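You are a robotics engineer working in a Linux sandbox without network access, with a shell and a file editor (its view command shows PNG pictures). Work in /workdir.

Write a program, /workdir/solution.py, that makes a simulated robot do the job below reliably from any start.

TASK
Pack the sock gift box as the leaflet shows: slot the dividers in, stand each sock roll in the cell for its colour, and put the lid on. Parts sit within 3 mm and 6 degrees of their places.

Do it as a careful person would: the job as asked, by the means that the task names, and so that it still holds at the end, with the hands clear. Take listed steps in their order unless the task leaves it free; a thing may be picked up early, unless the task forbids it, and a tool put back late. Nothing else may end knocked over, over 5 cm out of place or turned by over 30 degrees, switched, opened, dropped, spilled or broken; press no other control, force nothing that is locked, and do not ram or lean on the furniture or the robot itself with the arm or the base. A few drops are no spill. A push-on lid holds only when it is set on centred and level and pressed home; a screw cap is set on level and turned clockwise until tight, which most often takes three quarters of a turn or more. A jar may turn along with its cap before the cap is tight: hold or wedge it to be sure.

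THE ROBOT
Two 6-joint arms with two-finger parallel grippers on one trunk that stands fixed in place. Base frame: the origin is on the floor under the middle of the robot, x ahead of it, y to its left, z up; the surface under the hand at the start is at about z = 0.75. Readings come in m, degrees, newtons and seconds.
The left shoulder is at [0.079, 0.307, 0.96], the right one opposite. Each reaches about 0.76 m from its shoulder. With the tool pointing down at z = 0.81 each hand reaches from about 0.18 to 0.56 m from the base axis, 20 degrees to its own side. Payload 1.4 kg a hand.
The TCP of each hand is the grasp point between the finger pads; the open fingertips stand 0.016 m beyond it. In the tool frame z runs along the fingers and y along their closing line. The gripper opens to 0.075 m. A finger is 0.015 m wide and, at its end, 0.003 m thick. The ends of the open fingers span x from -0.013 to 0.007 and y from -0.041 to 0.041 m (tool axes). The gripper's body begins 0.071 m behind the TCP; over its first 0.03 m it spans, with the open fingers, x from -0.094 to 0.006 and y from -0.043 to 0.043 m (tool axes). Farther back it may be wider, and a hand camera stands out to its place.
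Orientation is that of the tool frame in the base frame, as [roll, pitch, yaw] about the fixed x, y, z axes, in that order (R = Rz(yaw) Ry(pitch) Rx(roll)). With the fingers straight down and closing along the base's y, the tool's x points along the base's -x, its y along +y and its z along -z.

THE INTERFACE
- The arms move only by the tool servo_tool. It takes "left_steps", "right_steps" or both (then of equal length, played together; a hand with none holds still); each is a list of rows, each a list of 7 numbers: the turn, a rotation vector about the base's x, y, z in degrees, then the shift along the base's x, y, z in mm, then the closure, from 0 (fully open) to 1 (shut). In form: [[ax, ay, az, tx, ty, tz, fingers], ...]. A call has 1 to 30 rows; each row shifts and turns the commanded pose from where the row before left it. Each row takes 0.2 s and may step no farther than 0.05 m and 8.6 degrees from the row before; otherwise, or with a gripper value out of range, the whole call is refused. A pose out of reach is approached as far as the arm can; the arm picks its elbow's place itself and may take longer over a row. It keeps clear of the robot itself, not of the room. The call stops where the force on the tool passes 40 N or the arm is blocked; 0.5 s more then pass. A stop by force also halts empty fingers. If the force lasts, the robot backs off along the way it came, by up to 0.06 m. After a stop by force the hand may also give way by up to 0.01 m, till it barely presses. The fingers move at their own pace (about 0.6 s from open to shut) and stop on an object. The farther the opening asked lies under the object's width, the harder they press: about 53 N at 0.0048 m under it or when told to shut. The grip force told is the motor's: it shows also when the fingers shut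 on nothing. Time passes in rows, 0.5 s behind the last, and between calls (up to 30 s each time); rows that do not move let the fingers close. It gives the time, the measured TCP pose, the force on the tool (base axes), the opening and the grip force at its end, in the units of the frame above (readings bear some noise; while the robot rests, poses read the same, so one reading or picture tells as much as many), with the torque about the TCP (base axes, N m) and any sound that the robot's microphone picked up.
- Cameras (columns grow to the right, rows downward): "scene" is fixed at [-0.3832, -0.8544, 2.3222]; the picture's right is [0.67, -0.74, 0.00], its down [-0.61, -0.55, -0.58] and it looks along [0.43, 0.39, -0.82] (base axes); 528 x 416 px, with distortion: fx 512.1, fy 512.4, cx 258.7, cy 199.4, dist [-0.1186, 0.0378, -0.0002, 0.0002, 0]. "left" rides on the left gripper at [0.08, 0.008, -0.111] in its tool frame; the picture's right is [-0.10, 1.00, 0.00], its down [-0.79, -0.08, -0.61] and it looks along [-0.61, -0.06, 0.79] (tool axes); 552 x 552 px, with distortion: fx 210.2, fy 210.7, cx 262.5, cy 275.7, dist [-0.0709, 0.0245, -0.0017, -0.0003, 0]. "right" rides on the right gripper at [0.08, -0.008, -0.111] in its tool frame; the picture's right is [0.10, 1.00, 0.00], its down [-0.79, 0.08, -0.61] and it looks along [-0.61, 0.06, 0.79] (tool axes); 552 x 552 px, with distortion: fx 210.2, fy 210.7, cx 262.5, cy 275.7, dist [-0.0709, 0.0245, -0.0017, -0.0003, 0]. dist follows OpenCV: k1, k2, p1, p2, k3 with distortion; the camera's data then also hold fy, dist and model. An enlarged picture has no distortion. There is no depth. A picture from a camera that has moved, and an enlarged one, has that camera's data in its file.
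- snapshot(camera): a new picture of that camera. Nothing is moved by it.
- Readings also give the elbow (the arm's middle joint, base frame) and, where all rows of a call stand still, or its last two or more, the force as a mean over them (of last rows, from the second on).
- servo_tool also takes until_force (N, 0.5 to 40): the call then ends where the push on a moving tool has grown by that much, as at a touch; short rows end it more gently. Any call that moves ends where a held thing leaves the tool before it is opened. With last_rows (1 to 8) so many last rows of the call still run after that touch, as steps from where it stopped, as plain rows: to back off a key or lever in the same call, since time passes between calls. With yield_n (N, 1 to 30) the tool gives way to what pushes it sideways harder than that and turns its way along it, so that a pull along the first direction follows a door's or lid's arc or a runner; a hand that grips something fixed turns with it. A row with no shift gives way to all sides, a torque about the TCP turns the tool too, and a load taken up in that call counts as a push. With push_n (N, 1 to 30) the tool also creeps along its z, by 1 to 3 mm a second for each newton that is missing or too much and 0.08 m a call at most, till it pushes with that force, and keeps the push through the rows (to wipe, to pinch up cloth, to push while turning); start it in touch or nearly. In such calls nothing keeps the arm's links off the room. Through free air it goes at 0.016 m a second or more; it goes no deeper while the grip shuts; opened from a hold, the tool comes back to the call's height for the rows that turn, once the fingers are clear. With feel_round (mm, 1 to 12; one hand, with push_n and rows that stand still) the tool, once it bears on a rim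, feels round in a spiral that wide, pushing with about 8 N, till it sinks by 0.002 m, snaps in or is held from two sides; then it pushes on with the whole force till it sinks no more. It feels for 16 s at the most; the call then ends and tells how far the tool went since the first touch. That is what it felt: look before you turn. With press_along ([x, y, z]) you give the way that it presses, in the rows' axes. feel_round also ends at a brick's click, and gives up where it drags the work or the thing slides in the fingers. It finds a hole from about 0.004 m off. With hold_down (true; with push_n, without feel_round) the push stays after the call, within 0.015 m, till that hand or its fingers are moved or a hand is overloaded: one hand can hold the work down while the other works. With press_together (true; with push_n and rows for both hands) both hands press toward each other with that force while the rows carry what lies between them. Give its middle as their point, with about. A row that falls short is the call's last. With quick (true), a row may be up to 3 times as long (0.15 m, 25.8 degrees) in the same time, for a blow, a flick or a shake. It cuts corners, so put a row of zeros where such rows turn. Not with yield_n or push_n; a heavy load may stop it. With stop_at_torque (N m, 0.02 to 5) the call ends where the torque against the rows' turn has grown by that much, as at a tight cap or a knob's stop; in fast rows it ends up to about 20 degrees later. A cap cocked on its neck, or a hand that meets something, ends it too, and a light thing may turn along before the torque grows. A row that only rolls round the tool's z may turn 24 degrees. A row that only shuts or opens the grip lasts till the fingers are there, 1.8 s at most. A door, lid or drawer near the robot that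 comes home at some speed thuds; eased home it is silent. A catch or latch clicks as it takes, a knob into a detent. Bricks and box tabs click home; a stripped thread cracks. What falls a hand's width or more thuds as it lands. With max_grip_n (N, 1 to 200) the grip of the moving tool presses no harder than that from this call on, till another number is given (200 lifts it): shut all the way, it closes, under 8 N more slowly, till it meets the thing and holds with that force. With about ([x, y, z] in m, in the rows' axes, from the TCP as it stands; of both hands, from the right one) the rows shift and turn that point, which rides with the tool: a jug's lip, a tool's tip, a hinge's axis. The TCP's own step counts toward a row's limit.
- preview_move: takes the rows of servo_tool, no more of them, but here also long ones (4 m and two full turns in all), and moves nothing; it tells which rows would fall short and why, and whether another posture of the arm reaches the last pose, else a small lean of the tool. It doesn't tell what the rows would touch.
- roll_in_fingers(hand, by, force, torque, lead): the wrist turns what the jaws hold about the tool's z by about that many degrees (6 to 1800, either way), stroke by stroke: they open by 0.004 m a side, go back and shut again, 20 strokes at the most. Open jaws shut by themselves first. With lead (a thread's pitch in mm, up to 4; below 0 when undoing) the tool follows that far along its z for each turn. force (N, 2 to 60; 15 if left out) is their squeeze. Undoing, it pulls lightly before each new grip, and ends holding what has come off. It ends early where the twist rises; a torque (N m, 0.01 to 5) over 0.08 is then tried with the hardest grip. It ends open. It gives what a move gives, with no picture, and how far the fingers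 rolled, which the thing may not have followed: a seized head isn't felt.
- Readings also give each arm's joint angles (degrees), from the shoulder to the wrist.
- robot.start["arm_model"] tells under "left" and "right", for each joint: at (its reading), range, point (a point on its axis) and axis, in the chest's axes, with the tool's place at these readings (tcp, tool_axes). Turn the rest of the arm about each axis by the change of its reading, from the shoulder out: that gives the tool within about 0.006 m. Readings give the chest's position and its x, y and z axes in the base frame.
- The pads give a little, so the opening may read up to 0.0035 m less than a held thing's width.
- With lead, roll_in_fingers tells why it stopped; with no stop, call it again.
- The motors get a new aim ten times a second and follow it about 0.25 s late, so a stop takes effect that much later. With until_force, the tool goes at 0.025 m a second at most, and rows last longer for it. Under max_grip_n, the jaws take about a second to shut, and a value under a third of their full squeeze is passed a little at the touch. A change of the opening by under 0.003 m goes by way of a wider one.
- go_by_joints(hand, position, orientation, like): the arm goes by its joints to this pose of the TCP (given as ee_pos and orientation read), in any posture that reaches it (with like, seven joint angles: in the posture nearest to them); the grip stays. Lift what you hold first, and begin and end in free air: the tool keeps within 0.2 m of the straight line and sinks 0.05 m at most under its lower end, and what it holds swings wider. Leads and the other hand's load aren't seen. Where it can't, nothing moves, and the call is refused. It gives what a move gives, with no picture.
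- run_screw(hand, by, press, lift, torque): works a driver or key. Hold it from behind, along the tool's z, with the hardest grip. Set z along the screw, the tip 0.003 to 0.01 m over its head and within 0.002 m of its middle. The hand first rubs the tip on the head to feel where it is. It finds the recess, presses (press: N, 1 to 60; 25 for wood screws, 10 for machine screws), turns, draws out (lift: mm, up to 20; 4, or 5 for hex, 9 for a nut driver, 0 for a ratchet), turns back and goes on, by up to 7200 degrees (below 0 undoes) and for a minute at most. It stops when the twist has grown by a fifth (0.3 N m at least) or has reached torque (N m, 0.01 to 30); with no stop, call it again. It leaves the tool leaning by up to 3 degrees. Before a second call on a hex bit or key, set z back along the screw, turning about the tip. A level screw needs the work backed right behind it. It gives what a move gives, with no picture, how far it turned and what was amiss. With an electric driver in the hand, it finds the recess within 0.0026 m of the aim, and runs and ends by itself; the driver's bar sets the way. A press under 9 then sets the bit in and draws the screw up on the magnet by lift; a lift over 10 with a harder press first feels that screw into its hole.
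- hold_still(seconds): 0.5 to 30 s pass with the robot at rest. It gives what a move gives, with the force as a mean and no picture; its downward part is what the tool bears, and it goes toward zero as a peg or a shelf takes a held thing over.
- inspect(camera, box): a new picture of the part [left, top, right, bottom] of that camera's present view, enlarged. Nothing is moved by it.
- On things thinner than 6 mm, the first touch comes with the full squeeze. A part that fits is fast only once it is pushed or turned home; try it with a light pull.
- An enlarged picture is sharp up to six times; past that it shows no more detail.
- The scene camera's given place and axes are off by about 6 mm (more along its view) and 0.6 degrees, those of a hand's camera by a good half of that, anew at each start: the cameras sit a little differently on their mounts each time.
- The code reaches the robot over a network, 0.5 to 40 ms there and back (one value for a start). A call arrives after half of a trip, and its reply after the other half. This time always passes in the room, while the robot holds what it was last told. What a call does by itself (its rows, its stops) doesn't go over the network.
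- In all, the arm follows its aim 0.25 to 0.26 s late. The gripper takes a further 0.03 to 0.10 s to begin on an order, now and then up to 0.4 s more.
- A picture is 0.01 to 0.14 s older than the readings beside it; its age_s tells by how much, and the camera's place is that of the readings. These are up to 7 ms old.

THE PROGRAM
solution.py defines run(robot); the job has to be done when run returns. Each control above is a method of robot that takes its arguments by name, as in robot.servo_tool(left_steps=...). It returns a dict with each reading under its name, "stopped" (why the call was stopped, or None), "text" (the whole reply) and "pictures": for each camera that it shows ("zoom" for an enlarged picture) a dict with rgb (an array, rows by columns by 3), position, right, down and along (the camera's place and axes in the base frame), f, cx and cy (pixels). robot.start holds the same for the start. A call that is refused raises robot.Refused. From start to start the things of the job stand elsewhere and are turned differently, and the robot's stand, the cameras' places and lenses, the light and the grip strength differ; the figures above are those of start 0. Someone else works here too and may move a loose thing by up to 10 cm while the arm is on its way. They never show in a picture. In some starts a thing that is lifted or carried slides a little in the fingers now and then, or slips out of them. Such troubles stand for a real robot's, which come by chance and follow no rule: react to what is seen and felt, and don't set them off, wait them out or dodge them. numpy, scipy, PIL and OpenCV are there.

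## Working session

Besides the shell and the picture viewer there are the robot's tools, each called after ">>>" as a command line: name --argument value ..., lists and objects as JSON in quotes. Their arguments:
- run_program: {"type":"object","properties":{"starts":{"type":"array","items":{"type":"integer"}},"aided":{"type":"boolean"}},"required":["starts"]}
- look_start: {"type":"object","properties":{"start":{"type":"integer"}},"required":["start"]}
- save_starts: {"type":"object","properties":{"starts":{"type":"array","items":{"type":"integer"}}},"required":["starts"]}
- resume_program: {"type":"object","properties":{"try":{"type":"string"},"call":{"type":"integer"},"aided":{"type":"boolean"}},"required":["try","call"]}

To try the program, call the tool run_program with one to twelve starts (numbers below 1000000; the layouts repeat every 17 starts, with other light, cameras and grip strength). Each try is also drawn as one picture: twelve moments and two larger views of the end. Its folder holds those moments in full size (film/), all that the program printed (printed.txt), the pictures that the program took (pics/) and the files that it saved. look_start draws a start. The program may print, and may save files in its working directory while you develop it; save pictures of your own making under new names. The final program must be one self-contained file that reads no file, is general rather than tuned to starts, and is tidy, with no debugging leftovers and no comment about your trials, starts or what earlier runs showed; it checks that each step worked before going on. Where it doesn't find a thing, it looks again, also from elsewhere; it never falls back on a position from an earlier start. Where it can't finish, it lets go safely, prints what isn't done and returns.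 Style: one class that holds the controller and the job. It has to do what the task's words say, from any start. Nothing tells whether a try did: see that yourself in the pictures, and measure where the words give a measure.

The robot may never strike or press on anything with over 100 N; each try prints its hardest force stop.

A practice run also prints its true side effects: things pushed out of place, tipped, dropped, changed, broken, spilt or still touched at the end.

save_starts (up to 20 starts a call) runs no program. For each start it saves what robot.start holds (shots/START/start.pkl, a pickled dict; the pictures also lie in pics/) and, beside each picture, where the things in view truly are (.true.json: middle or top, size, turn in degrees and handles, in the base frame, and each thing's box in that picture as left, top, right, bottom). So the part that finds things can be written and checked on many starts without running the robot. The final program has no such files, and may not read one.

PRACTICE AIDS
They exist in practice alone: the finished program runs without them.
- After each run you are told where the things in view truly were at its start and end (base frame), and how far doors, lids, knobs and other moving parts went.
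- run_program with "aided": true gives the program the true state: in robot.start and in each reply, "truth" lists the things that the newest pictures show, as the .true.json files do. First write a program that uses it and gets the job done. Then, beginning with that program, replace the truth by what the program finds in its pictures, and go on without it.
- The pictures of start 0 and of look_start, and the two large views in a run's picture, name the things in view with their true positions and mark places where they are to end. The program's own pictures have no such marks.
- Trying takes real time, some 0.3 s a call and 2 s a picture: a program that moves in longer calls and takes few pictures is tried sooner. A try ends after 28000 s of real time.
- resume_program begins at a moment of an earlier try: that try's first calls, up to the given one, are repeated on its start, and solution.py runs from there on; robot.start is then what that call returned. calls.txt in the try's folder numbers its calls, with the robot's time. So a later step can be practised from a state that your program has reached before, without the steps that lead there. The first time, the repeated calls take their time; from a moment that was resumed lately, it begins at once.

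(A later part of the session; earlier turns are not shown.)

```bash
cd /workdir/dev; wc -l core.py; grep -h TEXT ../runs/012_start1/log.txt | cut -c1-330; ./lg 012_start3 22 200 | head -40; ./lg 012_start7 22 200 | grep -v ">>"; ./lg 012_start13 22 200 | grep -v ">>"
```

```text
1579 core.py
  #9 t12.5 r n9 d [-175.5  -56.  -105.2] at [ 262.5 -238.3  929.1] F [0.9, 2.0, 1.8] op 74.7 g 0.0 TEXT right hand out of reach, approached as far as the arm can: row 6 (row 6: the arm would meet the robot's body; short by 0.013 m and 2.0 degrees)
  #10 t13.4 r n5 d [-39.5 -12.3 -24.3] at [ 262.  -238.6  928.7] F [0.5, 0.2, 1.3] op 74.7 g 0.1 TEXT right hand out of reach, approached as far as the arm can: row 2 (row 2: the arm would meet the robot's body; short by 0.024 m and 4.0 degrees)
  #11 t14.4 r n5 d [-39.  -12.  -23.9] at [ 262.  -238.6  928.7] F [0.8, 0.6, 0.5] op 74.7 g 0.0 TEXT right hand out of reach, approached as far as the arm can: row 2 (row 2: the arm would meet the robot's body; short by 0.024 m and 4.0 degrees)
#22 >> find_lid 
#24 >> close_box 
#25 >> stand_by 
#27 plan 4.0 52.0 
#27 >> take_lid right . 
#29 hover [-1. 6.8 2.9 -0. -0.2 0.3] 
#33 hover [-1. 1.3 -0.1 0. 0.1 0.1] 
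#43 held [0.2 -0.3 0.4 -0. 0.1 -0.1] 40.5 
#43 >> put_lid right . . . 
#45 under [3.9 -0.1 0. 0. 0. -0.2] 0.94 31 
#45 lid [-4. -7.7 56.7 -1.2 1.5 1.2] 
#46 under [0.1 0. 0. 0. 0. 0.] 0.94 29 
#46 lid [-5.3 -7.8 58.3 -1.8 2.1 0.9] 
#48 under [-0.1 0. -0. 0. 0. -0.] 0.96 54 
#48 lid [3. -2.1 57.7 0.6 -0.9 0.5] 
#50 under [0.1 0. 0. 0. 0. 0.1] 0.93 27 
#50 lid [-0.7 -1.5 46.3 0.1 -0.3 -0.] 
#52 under [0. 0. -0. -0. -0. -0.] 0.93 27 
#52 lid [-0.8 -0.5 46.5 0.1 -0.3 0.1] 
#54 under [-0. 0. -0. 0. 0. -0.1] 0.96 54 
#54 lid [1.2 1.3 50.3 0.1 0.2 -0.] 
#56 under [-0. 0. -0. 0. 0. -0.] 0.96 54 
#56 lid [0.1 1.5 49.5 0.1 0.1 -0.] 
#58 under [0.1 0. 0. -0. 0. 0.1] 0.93 27 
#58 lid [-0.9 0.6 48.5 -0. 0.2 -0.1] 
#60 under [-0.1 0. -0. 0. 0. -0.1] 0.96 54 
#60 lid [-0.4 0.9 50.5 -0. 0.1 -0.] 
#62 under [0. 0. 0. 0. 0. 0.] 0.96 50 
#62 lid [-0.6 0.6 50.5 -0.1 0.1 0.] 
#64 under [-0. 0.1 -0. 0. 0. 0.] 0.91 32 
#64 lid [-0.8 -0.1 50.1 -0.3 0.1 -0.] 
#71 caught 9.23 
#76 eased 3.53 -8.6 
#76 home -8.6 
#76 >> press right 12 
#86 >> seat_lid right . . 
#87 lid [18. 8.5 18. -1. 0.7 0.9] 
Traceback (most recent call last): 
 File "/workdir/dev/wrap.py",line 57,in run 
 try: (body or Dev.run)(p) 
#46 rolls (pink [275. 424.]) (yellow [216. 348.]) (red [299. 350.]) (green [348. 285.]) (green [356. 372.]) (blue [416. 421.]) (grey [420. 217.]) (blue [530. 159.]) (pink [608. 169.]) (yellow [272. 540.]) (red [380. 531.]) (grey [
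#46 move left red [380.5 530.9] to red [394. -73.9] tilt 22 35.77 -48.22 4.0 
#49 move left red [334.2 559.9] to red [394. -73.9] tilt 22 43.46 -48.22 4.0 
#51 hover [-10.3 5.9 0.6 0.7 -0.2 -0.] 
#53 hover [0.3 0. 0.5 0.1 -0.1 -0.] 
#62 held [0.7 0.2 0.8 0.2 0.2 -0.] 1.0 40.6 
#65 held [0. 0. 0. 0.1 -0. 0.] 0.98 40.6 
#79 stood [-0.3 0.9 -0.2 0. 0. 0.1] 
#84 judged red [0.1 -1.6 0.2 0.4 0.1 0.] 
#84 move left blue [415.6 421.8] to blue [343.1 -75.] tilt 22 18.91 -30.95 3.78 
#86 hover [-0.1 0.5 1.3 -0.4 -1. 0.] 
#88 hover [0.1 0.2 0.4 0.1 -0.1 -0.] 
#96 held [1. -0.1 0.3 -0.2 0.5 0.] 0.97 40.6 
#99 held [-0. 0. 0. 0.1 -0. -0.] 1.0 40.6 
#113 stood [-1.1 1.3 -0. 0.3 0.3 -0.1] 
#118 judged blue [2.2 -0.4 0.5 0.3 0.1 0.] 
#118 move left green [347.9 284.6] to green [394.3 -23.7] tilt 22 -3.05 -54.08 3.9 
#120 hover [-0.8 -0.2 0.8 0.4 -0.2 -0.] 
#122 hover [0.2 -1.3 0.1 -0. -0. 0.] 
#133 held [-0.5 0.1 -0.5 0. 0.5 -0.] 0.97 40.6 
#136 held [-0.1 0. 0.1 0. -0. 0.] 1.0 40.6 
#149 stood [-0.7 -0.2 -0.4 0.3 -0. -0.] 
#154 judged green [1.1 -0.3 0.6 0.6 0.2 0.] 
END 154 calls 161.4 s; real 295 
#41 rolls (yellow [413. 131.]) (grey [413. 62.]) (pink [487. 67.]) (grey [559. 67.]) (red [414. 200.]) (red [479. 249.]) (pink [474. 334.]) (green [554. 196.]) (blue [553. 265.]) (green [727. 13.]) (blue [360. 365.]) (yellow [574.
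#41 move right red [413.7 199.6] to red [532.4 -229.8] tilt 36 54.71 8.45 3.14 
#45 hover [13. 6.5 1.6 1.5 -1.4 -0.] 
#49 hover [1.2 -3.1 1.2 0.1 -0.1 -0.] 
#53 hover [-3.4 -4.7 3.3 -0.8 0.4 0.] 
#56 hover [-0.4 0.1 0.3 0.6 0. -0.] 
#64 held [0.5 0.2 0.4 0.1 0.2 -0.] 0.97 40.3 
#67 held [-0.1 0. 0. 0.1 -0. 0.] 1.0 40.3 
#78 stood [-0.8 0.8 -0.9 0. 0.2 0.] 
#83 judged red [3.2 -4.4 -1.5 0.1 0.4 -0.] 
#83 move right red [531. -230.9] to red [531. -230.9] tilt 22 8.35 8.35 3.7 
#85 hover [2.1 -4. -0.9 -0.2 0.3 -0.] 
#88 hover [-0.1 -2.2 -0.2 0. 0.1 -0.] 
#92 move right red [531. -230.9] to red [531. -230.9] tilt 22 8.35 8.35 3.2 
#94 hover [1.8 -3.6 -1.1 -0.2 0.3 -0.] 
#97 hover [0.4 -2.5 0. 0.1 -0. -0.] 
#102 move right red [531. -230.9] to red [531. -230.9] tilt 22 8.35 8.35 2.7 
#104 hover [1.9 -3.4 -1.1 -0.1 0.4 -0.] 
#108 hover [0.1 -2. 0.2 -0. -0.1 0.] 
#118 held [0.3 0.2 0.6 0. 0.3 -0.] 1.0 40.3 
#121 held [0.1 -0. -0.1 -0. 0. -0.] 0.98 40.3 
#134 stood [0.4 0.2 0.1 -0. -0.2 -0.] 
#139 judged red [-2.5 3.2 0.3 -0.1 0.1 -0.] 
END 139 calls 150.1 s; real 233 
```

```bash
cd /workdir/dev && ./lg 012_start2 22 200 | grep -v -E "File|return|\^|self\." | cut -c1-150; ./lg 012_start5 22 200 | grep -v ">>" | cut -c1-150
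```

```text
#23 >> slot_divider 209.0 1 25.5 
#25 dividers (158.0 [430.8 -417.] 1.44 True) (158.0 [470.9 -417.8] 1.17 True) (158.0 [510.8 -417.5] 1.06 True) (209.0 [590.4 -418.] 1.05 True) (209.0 
#25 plan 7.25 20.38 -89.41 90.0 
#25 >> take_divider right . 
#27 hover (209.0 [-4.7 6.1 0. 0. 0. -0.6] 1.34) 
#34 hover (209.0 [-0. 0.8 0. 0. -0. 0.] 0.93) 
#43 held [-1.5 -0. -0. 0. -0. 0.] 1.0 0.42 
#43 >> insert_divider right 209.0 . . 
#46 held [1.2 0. -0.4 -0. -1. -0.] 1.0 0.34 
#58 caught 37.57 
#61 held [1.2 -0. -0.3 0. -0.8 0.] 1.0 0.36 
#67 held [1.7 0. -0.2 -0. -1.3 -0.] 1.0 0.37 
#85 home 3.55 
#88 >> seat_divider right 209.0 . 
#88 >> check_divider right 209.0 . 
#91 seated [0.4 0.1 2.2 -0. 0.3 -0.] 0.94 79 
#91 >> push_down right . 8 
#98 >> press right 8 
#102 >> check_divider right 209.0 . 
#105 seated [0.1 0.1 2.1 -0. 0.6 -0.1] 0.99 83 
#105 >> push_down right . 8 
#111 >> press right 8 
#116 >> check_divider right 209.0 . 
#119 seated [0. 0.1 2.2 -0. 0.6 -0.1] 1.0 84 
#119 >> push_down right . 8 
#125 >> press right 8 
#129 >> check_divider right 209.0 . 
#132 seated [0.1 0.1 2.2 -0. 0.7 -0.1] 1.0 84 
#132 >> push_down right . 8 
#141 >> press right 8 
Traceback (most recent call last): 
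RuntimeError: a divider doesn't sit in its grooves 
 
END 147 calls 174.0 s; real 311 
#25 dividers (209.0 [421.2 -322.4] 2.11 False) (209.0 [460.4 -323.8] 1.56 True) (158.0 [381.7 -321.2] 1.36 True) (158.0 [342.1 -320.] 1.28 False) 
#25 plan 20.76 10.0 88.65 90.0 
#27 hover (209.0 [2.4 -2.3 -0. 0. -0. -0.] 1.49) 
#29 hover (209.0 [0.1 -0.3 -0. -0. -0. -0.] 1.47) 
#38 held [-1.2 -0.2 -0. 0. -0. 0.] 1.0 0.53 
#41 held [0.5 0. -0.2 -0. -0.6 -0.] 1.0 0.5 
#58 home 3.73 
#64 seated [0.9 -0. 1.7 -0. 0.2 -0.] 0.93 71 
#64 plan 25.43 10.0 -91.43 90.0 
#66 hover (209.0 [-1.3 1. -0. 0. -0. -0.4] 2.05) 
#68 hover (209.0 [-0.6 0.2 -0. 0. -0. 0.1] 1.79) 
#75 held [-1.5 -0.1 -0. 0. -0. 0.1] 1.0 0.48 
#78 held [-0.5 0. 0. -0. 0.3 -0.] 1.0 0.41 
#91 caught 37.47 
#103 eased 30.2 3.96 
#103 home 3.96 
#109 seated [0.9 -0.1 1.1 0. 0.1 0.] 0.92 66 
END 109 calls 132.8 s; real 232 
```

```bash
cd /workdir; ls; ls dev dev/src runs | head -100; wc -l dev/src/*
```

```text
dev
pics
runs
shots
solution.py
start0
dev:
__pycache__
a.png
b.png
base.py
build.sh
core.py
e.py
ed.py
fr.py
fr2.py
geo.pkl
geo.py
kin.py
lg
lidgeo.py
m_left0.png
m_left1.png
m_right0.png
m_right1.png
m_scene0.png
m_scene1.png
mont.py
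plansim.py
reach.py
rollgeo.py
rollposes.pkl
src
summ.py
t.py
t2.py
tools.py
wrap.py
zl.py

dev/src:
0_head.py
1_models.py
2_picture.py
2a_divsight.py
2b_rollsight.py
3_motion.py
4_sight.py
5_div.py
6_rolls.py
7_lid.py
9_run.py

runs:
002_start1
003_start8
004_start8
005_start0
005_start13
005_start14
005_start3
005_start5
005_start7
006_start8
007_start0
007_start13
007_start5
007_start8
008_start0
008_start5
008_start8
009_start0
009_start8
010_start0
010_start13
010_start5
010_start8
011_start13
011_start2
011_start5
011_start7
012_start1
012_start13
012_start2
012_start3
012_start5
012_start7
  167 dev/src/0_head.py
  136 dev/src/1_models.py
  135 dev/src/2_picture.py
   77 dev/src/2a_divsight.py
   57 dev/src/2b_rollsight.py
  219 dev/src/3_motion.py
  220 dev/src/4_sight.py
  149 dev/src/5_div.py
  236 dev/src/6_rolls.py
  141 dev/src/7_lid.py
   42 dev/src/9_run.py
 1579 total
```

```bash
cd /workdir/dev; cat src/0_head.py src/1_models.py
```

```text
"""Pack the sock gift box: five dividers, twelve sock rolls, the lid.

The arms' readings are several millimetres and degrees off, so every grasp and
every placement is steered by the hand cameras: edge models of the parts are
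fitted to enlarged pictures, and the hand is corrected until the part is where
it belongs. Lengths are in mm, angles in degrees, poses are 4 x 4 matrices.
"""
from functools import cache, partial
from itertools import islice, product
from types import SimpleNamespace as Record

import cv2
import numpy as np
from scipy.ndimage import map_coordinates, maximum_filter
from scipy.spatial.transform import Rotation

TABLE, TRAY = 750.0, 754.0
JAW = 75.0                      # widest opening
FINGERTIP = 16.0                # reach of the fingers beyond the TCP
CARRY = 135.0                   # height of the TCP at which a load clears everything
PLATFORM = (162.0, 437.0, 858.0)  # front, side and top of the robot's own plate
JOINT_LOW = np.array([-148, -88, 14, -88, -88, -118])
JOINT_HIGH = np.array([148, 118, 175, 88, 88, 118])

# The kit. A part's frame is at the middle of its foot, z up. The box and the
# lid have x along their short side; a divider has x along its length.
PITCH = 51.0
FLOOR, SHOULDER, RIM = 4.0, 24.5, 42.0
BOX_INNER, BOX_RIM, BOX_OUTER = (76.5, 102.0), (82.3, 107.8), (86.5, 112.0)
LONG, SHORT, DIVIDER_HEIGHT, CHAMFER = 209.0, 158.0, 36.0, 2.3
ROLL_RADIUS, ROLL_HEIGHT, BAND = 21.0, 52.0, (18.9, 33.1)
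ROLL_GRIP = 37.0                # lowest level of the fingers on a roll: just over the dividers
SPIRAL_START, SPIRAL_PITCH = 1.9, 4.4  # the dark line on a roll's top
LID_HEIGHT, LID_FRAME, BOW_RADIUS, BOW_TOP = 41.0, 14.0, 24.0, 66.0

# The leaflet: rows from the far side to the near one, cells from left to right.
PATTERN = (("pink", "yellow", "green", "red"),
           ("blue", "grey", "grey", "blue"),
           ("red", "green", "yellow", "pink"))
# Each colour as log(red / green) and log(blue / green).
COLOURS = {"pink": (0.37, 0.13), "yellow": (0.17, -0.9), "green": (-0.5, -0.42),
           "red": (0.86, -0.04), "blue": (-0.35, 0.43), "grey": (0.0, 0.0)}

TILTS = np.array([0, 6, 12, 17, 22, 27, 32, 36, 40, 44, 48, 52, 56, 59, 62, 64, 66])
# Where to aim, beside a part's place, at one attempt after another to insert it.
PROBES = ((0, 0), (0, 0), (2, 0), (-2, 0), (0, 1.5), (0, -1.5), (4, 0), (-4, 0),
          (2, 2), (-2, -2), (2, -2), (-2, 2))


# ---------------------------------------------------------------- geometry

def frame(at=(0, 0, 0), turn=(0, 0, 0)):
    """The pose with this position and this rotation vector."""
    pose = np.eye(4)
    pose[:3, :3] = cv2.Rodrigues(np.radians(np.asarray(turn, float)))[0]
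    pose[:3, 3] = at
    return pose


def upright(at, heading=0.0):
    return frame(at, (0, 0, heading))


def hand_frame(at, heading, tilt):
    """Jaws level, fingers leaning by `tilt` from straight down toward `heading`."""
    return upright(at, heading) @ frame(turn=(0, 180 - tilt, 0))


def top_grip(tilt, level):
    """The tool's pose on an upright round part, with the fingertips down to `level`."""
    pose = hand_frame((0, 0, 0), 0, tilt)
    pad, corner = carry(pose, [(2 + min(tilt, 45) / 9, 0, FINGERTIP), (7, 0, FINGERTIP)])
    return frame((-pad[0], 0, level - corner[2])) @ pose


def inverse(pose):
    back = np.eye(4)
    back[:3, :3] = pose[:3, :3].T
    back[:3, 3] = -pose[:3, :3].T @ pose[:3, 3]
    return back


def carry(pose, points):
    """Points given in a frame, expressed in that frame's parent."""
    return np.asarray(points, float) @ pose[:3, :3].T + pose[:3, 3]


def difference(start, end):
    """Shift and rotation vector, in the parent's axes, from one pose to another."""
    turn = Rotation.from_matrix(end[:3, :3] @ start[:3, :3].T).as_rotvec(degrees=True)
    return np.r_[end[:3, 3] - start[:3, 3], turn]


def moved(pose, change):
    """The pose after a shift and a turn about its own origin, in the parent's axes."""
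    result = frame(pose[:3, 3] + change[:3], change[3:])
    result[:3, :3] = result[:3, :3] @ pose[:3, :3]
    return result


def raised(pose, height):
    return frame((0, 0, height)) @ pose


def offset(reference, pose):
    """Shift and rotation vector of a pose in the axes of a reference pose."""
    return difference(np.eye(4), inverse(reference) @ pose)


def heading_of(pose):
    return float(np.degrees(np.arctan2(-pose[0, 1], pose[1, 1])))


def facing(pose, heading):
    """The pose, turned about its own z axis to a heading."""
    return pose @ upright((0, 0, 0), heading - heading_of(pose))


def lean_of(pose):
    return float(np.degrees(np.arccos(np.clip(pose[2, 2], -1, 1))))


def length(vector):
    return np.linalg.norm(vector, axis=-1)


def block(half, low, high):
    """The corners of an upright block."""
    return np.array(list(product((-half[0], half[0]), (-half[1], half[1]), (low, high))), float)


# -------------------------------------------------------------- kinematics

def arm_base(side):
    return np.array([60.0, 300.0 if side == "left" else -300.0, 960.0])


def bearing(side, at):
    """The direction in which a point lies from an arm's base."""
    return float(np.degrees(np.arctan2(at[1] - arm_base(side)[1], at[0] - arm_base(side)[0])))


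def tool_pose(side, joints):
    swing, shoulder, elbow, pitch, yaw, roll = joints
    return (upright(arm_base(side), swing) @ frame((20, 0, 0), (0, shoulder, 0))
            @ frame((0, 0, 264), (0, elbow - 90, 0)) @ frame((245, 0, 60), (0, pitch, 0))
            @ upright((74, 0, 0), yaw) @ frame(turn=(roll, 0, 0))
            @ frame((166, 0, -44), (0, 90, 0)))


def joint_angles(side, pose):
    """Inverse of tool_pose. Out of reach, the elbow's angle comes out under its limit."""
    wrist = carry(pose, (-44, 0, -166)) - arm_base(side)
    swing = np.arctan2(wrist[1], wrist[0])
    axes = upright((0, 0, 0), -np.degrees(swing))[:3, :3] @ pose[:3, :3]
    dip = np.arctan2(-axes[2, 2], axes[0, 2])
    out = np.hypot(wrist[0], wrist[1]) - 20 - 74 * np.cos(dip)
    up = wrist[2] + 74 * np.sin(dip)
    upper, fore, crank = 264.0, np.hypot(245, 60), np.arctan2(60, 245)
    cosine = (out ** 2 + up ** 2 - upper ** 2 - fore ** 2) / (2 * upper * fore)
    bend = np.arccos(max(cosine, -1)) if cosine <= 1 else -np.arccosh(cosine)
    shoulder = np.arctan2(out, up) - np.arctan2(fore * np.sin(bend), upper + fore * np.cos(bend))
    elbow = bend + crank
    return np.degrees([swing, shoulder, elbow, dip + np.pi / 2 - shoulder - elbow,
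                       np.arcsin(np.clip(axes[1, 2], -1, 1)), np.arctan2(axes[1, 0], axes[1, 1])])


# ------------------------------------------------------------- edge models
# A model gives, for an eye at a place in the part's frame, one row per edge
# point: the point, the edge's direction, and the side that is the brighter.

def edge(start, end, bright, count):
    points = np.linspace(start, end, count)
    along = np.subtract(end, start) / length(np.subtract(end, start))
    return np.hstack([points, np.tile(np.r_[along, bright], (count, 1))])


def on_wall(axis, sign, out, along, up):
    """A vector given from one of a rectangle's four sides."""
    return (sign * out, along, up) if axis == 0 else (along, sign * out, up)


def grid_lines(count):
    return (np.arange(count) - (count - 1) / 2) * PITCH


def finger_edges(_eye, opening):
    rows = []
    for s in (-1, 1):
        y = s * opening / 2
        rows += [edge((7, y + s * 2.9, 12), (7, y + s * 6.1, -6), (0, s, 0), 10),
                 edge((7, y + s * 7.8, -14), (7, y + s * 21.5, -32), (0, s, 0), 10),
                 edge((-5, y - s * 0.45, 12), (-30, y + s * 0.85, -12), (0, -s, 0), 10),
                 edge((7, y + s * 0.8, 14), (7, y + s * 1.6, 14), (1, 0, 1), 3)]
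    return np.vstack(rows)


def box_outline(eye):
    """Where the box's white ends: at the rim, or at the blue base on sides facing the eye."""
    rows = []
    for axis, sign in product((0, 1), (-1, 1)):
        at = partial(on_wall, axis, sign)
        out, half = BOX_RIM[axis], BOX_RIM[1 - axis] - 4
        z = SHOULDER if sign * eye[axis] > out else RIM
        rows.append(edge(at(out, -half, z), at(out, half, z), at(-1, 0, 0), 28))
    return np.vstack(rows)


def box_edges(eye, dividers=()):
    """Outline, rim, liner and grooves, and the tops of the dividers that are in."""
    rows = [box_outline(eye)]
    for axis, sign in product((0, 1), (-1, 1)):
        at = partial(on_wall, axis, sign)
        out, half, inner = BOX_RIM[axis], BOX_RIM[1 - axis] - 4, BOX_INNER[axis]
        slant = (sign * eye[axis] - out) / max(eye[2] - RIM, 1)
        if slant > 0.15:
            rows.append(edge(at(out, -half, RIM), at(out, half, RIM), at(-1, 0, 0), 20))
        elif slant < -0.15:
            rows += [edge(at(inner, m - 18, RIM), at(inner, m + 18, RIM), at(1, 0, 0), 4)
                     for m in grid_lines(4 - axis)]
            for m, s in product(grid_lines(3 - axis), (-1, 1)):
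                if (axis, m) not in dividers:
                    rows.append(edge(at(inner, m + s * 1.9, 30), at(inner, m + s * 1.9, 37),
                                     at(0, s, 0), 2))
    for axis, place in dividers:
        top = FLOOR + DIVIDER_HEIGHT
        s = 1 if eye[1 - axis] > place else -1
        at = partial(on_wall, 1 - axis, 1)
        rows += [edge(at(place + s * 1.5, m - 16, top), at(place + s * 1.5, m + 16, top),
                      at(-s, 0, 0), 4) for m in grid_lines(3 + axis)]
    return np.vstack(rows)


def divider_spans(size):
    """The stretches of a divider's top; a long one's is broken by three slots."""
    cuts = [m + s * 1.9 for m in grid_lines(3) for s in (-1, 1)] if size == LONG else []
    return np.reshape([-size / 2, *cuts, size / 2], (-1, 2))


def divider_ends(eye, size):
    """Where those stretches end: at the foot of their chamfers, if these face the eye."""
    rows = []
    for span in divider_spans(size):
        for x, s in zip(span, (1, -1)):
            faces = eye[2] - DIVIDER_HEIGHT > s * (eye[0] - x)
            x, z = (x, DIVIDER_HEIGHT - CHAMFER) if faces else (x + s * CHAMFER, DIVIDER_HEIGHT)
            rows.append(edge((x, -0.5, z), (x, 0.5, z), (s, 0, 0), 3))
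    return np.vstack(rows)


def divider_sides(_eye, size):
    return np.vstack([edge((a + 5, s * 1.5, DIVIDER_HEIGHT), (b - 5, s * 1.5, DIVIDER_HEIGHT), (0, -s, 0),
                           int((b - a) / 6)) for a, b in divider_spans(size) for s in (-1, 1)])


def divider_edges(eye, size):
    """The bright top face of a divider."""
    return np.vstack([divider_ends(eye, size), divider_sides(eye, size)])


def round_about(angles):
    """Outward and onward unit vectors at these angles (in radians) round the z axis."""
    outward = np.c_[np.cos(angles), np.sin(angles), 0 * angles]
    return outward, np.cross((0, 0, 1), outward)


def spiral_edges(_eye):
    turns = np.sqrt(np.linspace(0.3, 13.5, 50)) - 0.44
    radius = SPIRAL_START + SPIRAL_PITCH * turns[:, None]
    outward, onward = round_about(2 * np.pi * turns)
    onward += outward * SPIRAL_PITCH / (2 * np.pi * radius)
    return np.vstack([np.c_[outward * (radius + s * 0.48) + (0, 0, ROLL_HEIGHT + 0.2), onward, s * outward]
                      for s in (-1, 1)])


def band_edges(eye):
    """The borders of a roll's paper band, on the side that faces the eye."""
    half = np.arccos(ROLL_RADIUS / max(length(eye[:2]), 1.2 * ROLL_RADIUS)) - 0.12
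    outward, onward = round_about(np.arctan2(eye[1], eye[0]) + np.linspace(-half, half, 30))
    return np.vstack([np.c_[outward * (ROLL_RADIUS - 0.1) + (0, 0, z), onward, np.tile((0, 0, s), (30, 1))]
                      for z, s in zip(BAND, (1, -1))])


def roll_edges(eye):
    return np.vstack([spiral_edges(eye), band_edges(eye)])


def roll_solid(low=0.0, pad=0.0):
    outward, _ = round_about(np.radians(np.arange(0, 360, 20)))
    return np.vstack([outward * (ROLL_RADIUS + pad) + (0, 0, z) for z in (low, ROLL_HEIGHT + pad)])


def lid_edges(_eye):
    """Both borders of the blue frame on the lid's top."""
    rows = []
    for axis, sign, s, inset in product((0, 1), (-1, 1), (-1, 1), (0, LID_FRAME)):
        at = partial(on_wall, axis, sign)
        out, half = BOX_OUTER[axis] - inset, BOX_OUTER[1 - axis] - inset - 4
        rows.append(edge(at(out, s * 12, LID_HEIGHT), at(out, s * half, LID_HEIGHT),
                         at(1 if inset else -1, 0, 0), 8))
    return np.vstack(rows)
```

```bash
cd /workdir/dev; cat src/2_picture.py src/2a_divsight.py src/2b_rollsight.py
```

```text
# ---------------------------------------------------------------- pictures

def project(view, points):
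    seen = carry(inverse(view.pose), points)
    return view.focal * seen[..., :2] / np.maximum(seen[..., 2:], 5.0) + view.centre


def eye_in(view, pose):
    return carry(inverse(pose), view.pose[:3, 3])


def masked(view, solids):
    """The view without the pixels that these convex solids cover."""
    usable = view.usable.copy()
    for corners in solids:
        if carry(inverse(view.pose), corners)[:, 2].max() > 15:
            pixels = np.clip(project(view, corners), -9000, 9000).astype(np.int32)
            cv2.fillConvexPoly(usable, cv2.convexHull(pixels), 0)
    return Record(**{**vars(view), "usable": usable})


def sample(image, pixels, order=1):
    return map_coordinates(image, [pixels[..., 1], pixels[..., 0]], order=order, mode="nearest")


def whiteness(view):
    return view.rgb.min(axis=2)


def trace(view, pose, edges):
    """A model's pixels, their normals toward the bright side, and which of them are in sight."""
    pixels = project(view, carry(pose, edges[:, :3]))
    along = project(view, carry(pose, edges[:, :3] + 0.1 * edges[:, 3:6])) - pixels
    bright = project(view, carry(pose, edges[:, :3] + 0.1 * edges[:, 6:9])) - pixels
    normal = along[:, ::-1] * (-1, 1) / (length(along)[:, None] + 1e-12)
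    normal *= np.sign((bright * normal).sum(axis=1))[:, None]
    return pixels, normal, sample(view.usable, pixels, order=0) > 0


def nearest_steps(image, pixels, normal, reach):
    """Where the image rises along each normal, and whether it clearly does."""
    steps = np.arange(-reach - 1, reach + 1.01, 0.5)
    line = pixels[:, None] + steps[:, None] * normal[:, None]
    beside = (normal[:, ::-1] * (-1.2, 1.2))[:, None]
    profile = sum(sample(image, line + k * beside) for k in (-1, 0, 1)) / 3
    slope = profile[:, 2:] - profile[:, :-2]
    before, here, after = slope[:, :-2], slope[:, 1:-1], slope[:, 2:]
    steps = steps[2:-2]
    merit = here * (here >= before) * (here > after) * np.exp(-(steps / reach) ** 2)
    best = np.arange(len(pixels)), merit.argmax(axis=1)
    curve = np.minimum(before[best] - 2 * here[best] + after[best], -1e-6)
    shift = steps[best[1]] + np.clip(0.25 * (before[best] - after[best]) / curve, -0.5, 0.5)
    return pixels + shift[:, None] * normal, merit[best] > 3.5


def fit(view, image, model, prior, spread, reaches=(6, 4, 3, 2), start=None):
    """Fit a part's pose to the picture's edges.

    `spread` tells how far the pose may be from `prior`, as shifts and turns in
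    the part's own axes. The result tells what share of the edges in sight were
    found (support), how many (count), and the pose's remaining doubt.
    """
    pose = prior if start is None else start
    stiffness = np.diag(1.0 / np.square(spread))
    for reach in reaches:
        edges = model(eye_in(view, pose))
        pixels, normal, visible = trace(view, pose, edges)
        if visible.sum() < 8:
            return Record(pose=pose, support=0.0, count=0, doubt=np.array(spread, float))
        points, normal = edges[visible, :3], normal[visible]
        target, found = nearest_steps(image, pixels[visible], normal, reach)
        scale = max(0.6, reach / 4)
        for _ in range(4):
            relative = inverse(view.pose) @ pose
            seen = carry(relative, points)
            flat = seen[:, :2] / seen[:, 2:]
            miss = ((target - view.focal * flat - view.centre) * normal).sum(axis=1)
            pull = np.c_[normal, -(flat * normal).sum(axis=1)] * view.focal / seen[:, 2:]
            pull = pull @ relative[:3, :3]
            slopes = np.c_[pull, np.radians(np.cross(points, pull))]
            weighted = slopes.T * found / (2 * (scale ** 2 + miss ** 2))
            firmness = weighted @ slopes + stiffness
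            step = np.linalg.solve(firmness, weighted @ miss - stiffness @ offset(prior, pose))
            pose = pose @ frame(step[:3], step[3:])
    hits = found & (np.abs(miss) < max(1.0, reach / 2))
    return Record(pose=pose, support=hits.mean(), count=int(hits.sum()),
                  doubt=np.sqrt(np.diag(np.linalg.inv(firmness))))


def plan_view(view, image, centre, half, cell):
    """The picture as a map of the level plane through `centre`: rows along x, columns along y."""
    x, y = (np.arange(-n, n + 1) * cell for n in half)
    points = np.stack([*np.meshgrid(x, y, indexing="ij"), np.zeros((len(x), len(y)))], axis=-1)
    pixels = project(view, points + centre).astype(np.float32)
    return (cv2.remap(image, pixels, None, cv2.INTER_LINEAR, borderMode=cv2.BORDER_REPLICATE),
            cv2.remap(view.usable, pixels, None, cv2.INTER_NEAREST))


def search(view, image, model, guess, span, turns, cell, blur=0.8, keep=1):
    """Slide and turn a model over the table around `guess`; the best (score, pose) pairs."""
    eye = view.pose[:3, 3]
    level = carry(guess, model(eye_in(view, guess))[:, :3])[:, 2].max()

    def flatten(points):
        return (eye + (points - eye) * ((level - eye[2]) / (points[:, 2:] - eye[2])))[:, :2]

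    templates = []
    for turn in turns:
        pose = moved(guess, np.array([0, 0, 0, 0, 0, turn], float))
        edges = model(eye_in(view, pose))
        spots, along, bright = (flatten(carry(pose, edges[:, :3] + 0.1 * d))
                                for d in (0, edges[:, 3:6], edges[:, 6:9]))
        normal = (along - spots)[:, ::-1] * (-1, 1) / (length(along - spots)[:, None] + 1e-12)
        normal *= np.sign(((bright - spots) * normal).sum(axis=1))[:, None]
        templates.append((pose, np.rint((spots - guess[:2, 3]) / cell).astype(int), normal))
    border = max(np.abs(spots).max() for _, spots, _ in templates)
    nx, ny = np.ceil(np.broadcast_to(span, 2) / cell).astype(int)
    flat, usable = plan_view(view, image, np.r_[guess[:2, 3], level], (nx + border, ny + border), cell)
    slope = np.array(np.gradient(cv2.GaussianBlur(flat, (0, 0), blur)))
    slope *= usable / (np.hypot(*slope) + 6 / blur)
    best = np.full((2 * nx + 1, 2 * ny + 1), -1.0, np.float32)
    which = np.zeros(best.shape, int)
    for k, (_, spots, normal) in enumerate(templates):
        score = np.zeros_like(best)
        for (i, j), (a, b) in zip(spots + border, (normal / len(normal)).tolist()):
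            window = slope[:, i:i + 2 * nx + 1, j:j + 2 * ny + 1]
            score += a * window[0] + b * window[1]
        which[score > best] = k
        best = np.maximum(best, score)
    peaks = np.argwhere(best == maximum_filter(best, size=int(24 / cell)))
    peaks = peaks[np.argsort(-best[tuple(peaks.T)])[:keep]]
    return [(float(best[i, j]), frame(((i - nx) * cell, (j - ny) * cell, 0)) @ templates[which[i, j]][0])
            for i, j in peaks]


def shade(view, image, pose, points):
    """The logarithm of the image at a part's points; NaN where they are out of sight."""
    pixels = project(view, carry(pose, points))
    return np.where(sample(view.usable, pixels, order=0), np.log(sample(image, pixels) + 10), np.nan)


def end_merits(view, image, size, pose, shifts):
    """For each shift along a divider, how plainly its evenly bright top ends where it should."""
    eye = eye_in(view, pose)
    ends = divider_ends(eye, size)
    spots = ends[:, :3] + shifts[:, None, None] * (1, 0, 0)
    outside, brink, inside = (np.array([shade(view, image, pose, spots + d * ends[:, 6:]) for d in depths])
                              for depths in ((-0.6, -1.4), (0.8, 1.6), np.arange(3, 14, 1.5)))
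    lowest = np.fmin.reduce(inside)
    steps = (np.minimum(brink.min(axis=0), lowest) - outside.mean(axis=0)).clip(-0.3, None)
    uneven = (np.fmax.reduce(inside) - lowest - 0.08).clip(0, 0.3)
    steep = (eye[2] - DIVIDER_HEIGHT) / length(eye - ends[:, :3])
    weights = steep ** 2 * np.where(np.abs(ends[:, 0]) > size / 2 - 5, 0.5, 0.17)
    return (0.35 * np.tanh(steps / 0.35) - uneven) * weights


def slide_divider(view, image, size, pose, span):
    """Slide a divider along its line to where the picture shows its bright top and its ends."""
    x = np.arange(-span - size / 2 - 24, span + size / 2 + 24, 0.5)
    middle, left, right = (shade(view, image, pose, np.outer(x, (1, 0, 0)) + (0, y, DIVIDER_HEIGHT))
                           for y in (0, 2.8, -2.8))
    ridge = np.nan_to_num(np.clip(middle - (left + right) / 2, 0, 0.16) / 0.08 - 1)
    shifts = np.arange(-span, span + 0.1, 0.25)
    beyond = np.abs(x - shifts[:, None]) - size / 2
    outside = (beyond > 4) & (beyond < 24)
    merit = ((beyond < 0) @ ridge - 3 * (outside @ ridge.clip(0))) * 0.5 / np.sqrt(size * SHORT)
    ends = end_merits(view, image, size, pose, shifts)
    merit += np.nansum(ends, axis=1)
    best = merit.argmax()
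    return Record(size=size, pose=pose @ frame((shifts[best], 0, 0)), merit=merit[best],
                  whole=np.isfinite(ends[best, [1, -2]]).all())


def fit_held_divider(view, size, pose, spread):
    """A divider in the jaws: its line from its top's edges, its shift from its near end."""
    image = cv2.GaussianBlur(whiteness(view), (0, 0), 0.9)
    line = fit(view, 2.2 * image, partial(divider_sides, size=size), pose, spread, (9, 6, 4, 3))
    shifts = np.arange(-16, 16.1, 0.25)
    merit = np.nansum(end_merits(view, image, size, line.pose, shifts), axis=1) - 0.006 * np.abs(shifts)
    return Record(pose=line.pose @ frame((shifts[merit.argmax()], 0, 0)), support=line.support, merit=merit.max())


def has_dark_side(view, image, pose):
    """Whether a bright line has a divider's darker face under it, as far as the eye can tell."""
    eye = eye_in(view, pose)
    top, high, low = (shade(view, image, pose, np.linspace((-70, 0, z), (70, 0, z), 40))
                      for z in (DIVIDER_HEIGHT, 26, 14))
    darker = top - np.maximum(high, low)
    return abs(eye[1]) < eye[2] / 6 or (darker > 0.2).sum() > 3 * (darker < 0.2).sum()


def spot_dividers(view, guess, span, turns, keep, least):
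    """The dividers that stand within `span` of a guess."""
    image = whiteness(view)
    spread = (0.3, 4, 0.05, 0.02, 0.02, 2)
    model = partial(divider_edges, size=SHORT)
    candidates = []
    for _, start in search(view, image, model, guess, span, turns, 1.0, blur=0.9, keep=keep):
        line = fit(view, 1.6 * image, model, start, spread, (4, 3, 2))
        for size in (LONG, SHORT) if line.support > 0.5 else ():
            pose = slide_divider(view, image, size, line.pose, 60).pose
            result = fit(view, 1.6 * image, partial(divider_edges, size=size), pose, spread, (3, 2))
            divider = slide_divider(view, image, size, result.pose, 4)
            if divider.merit > least and result.support > 0.6 and has_dark_side(view, image, divider.pose):
                candidates.append(divider)
    found = []
    for divider in sorted(candidates, key=lambda d: -d.merit):
        if all((np.abs(offset(other.pose, divider.pose)[:2]) > (150, 12)).any() for other in found):
            found.append(divider)
    return found


def tone(view):
    """An image in which a roll's line is dark and its band is bright, whatever its colour."""
    return 60 * np.log(view.rgb.mean(axis=2) + view.rgb.min(axis=2) + 20)


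def spiral_match(flat, cell):
    """How well a roll's line matches at each place of a map; the phase is the roll's heading."""
    dark = cv2.GaussianBlur(flat, (0, 0), 1.5 / cell) - cv2.GaussianBlur(flat, (0, 0), 0.6 / cell)
    x, y = np.mgrid[-int(16 / cell):int(16 / cell) + 1, -int(16 / cell):int(16 / cell) + 1] * cell
    radius = np.hypot(x, y)
    disc = ((radius > 1.5) & (radius < 16)) / (np.pi * (16 / cell) ** 2)
    phase = np.arctan2(y, x) - 2 * np.pi * (radius - SPIRAL_START) / SPIRAL_PITCH
    real, imaginary = (cv2.filter2D(dark, -1, disc * wave(phase)) for wave in (np.cos, np.sin))
    return (real + 1j * imaginary) * np.sqrt(2 / (cv2.filter2D(dark ** 2, -1, disc).clip(0) + 0.02))


def colour_of(view, pose):
    pixels = project(view, carry(pose @ upright((0, 0, 0), 180), spiral_edges(None)[:, :3]))
    red, green, blue = np.log([np.median(sample(channel, pixels)) + 5 for channel in np.moveaxis(view.rgb, 2, 0)])
    return min(COLOURS, key=lambda name: length(np.subtract(COLOURS[name], (red - green, blue - green))))


def spot_rolls(view, about, span):
    """The upright rolls whose feet are within `span` of a place and about level with it."""
    top = np.add(about, (0, 0, ROLL_HEIGHT))
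    grid = top + np.array(list(product(*[np.linspace(-span, span, 41)] * 2, (0,))))
    grid = grid[sample(view.usable, project(view, grid), order=0) > 0]
    if not len(grid):
        return []
    cell, image, spread = 0.7, tone(view), (8, 8, 4, 3, 3, 10)
    centre, half = (grid.max(axis=0) + grid.min(axis=0)) / 2, ((np.ptp(grid, axis=0)[:2] / 2 + 18) / cell).astype(int)
    flat, usable = plan_view(view, image, centre, half, cell)
    match = spiral_match(flat, cell) * usable
    score = np.abs(match)
    rolls = []
    for peak in np.argwhere((score > 0.42) & (score == maximum_filter(score, size=int(44 / cell)))):
        guess = upright(centre + np.r_[(peak - half) * cell, -ROLL_HEIGHT], np.angle(match[tuple(peak)], deg=True))
        top = fit(view, 2 * image, spiral_edges, guess, spread, (4, 3, 2))
        if top.support > 0.6:
            whole = fit(view, 2 * image, roll_edges, guess, spread, (6, 4, 3, 2), start=top.pose)
            rolls.append(Record(pose=whole.pose, colour=colour_of(view, whole.pose)))
    return sorted(rolls, key=lambda roll: length(roll.pose[:2, 3] - about[:2]))


def blueness(view):
    return 3 * (view.rgb[..., 2] - view.rgb[..., 0]).clip(0)


def spot_lid(view, guess, spread, span, turns):
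    """The lid's pose in a view, within `span` of a guess; None if it isn't there."""
    image = blueness(view)
    starts = [guess] + [pose for _, pose in search(view, image, lid_edges, guess, span, turns, 2.0, 1.2, keep=3)]
    best = max((fit(view, image, lid_edges, start, spread, (12, 8, 6, 4, 3, 2)) for start in starts),
               key=lambda f: f.count * f.support)
    return best.pose if best.support > 0.65 and best.count > 50 else None
```

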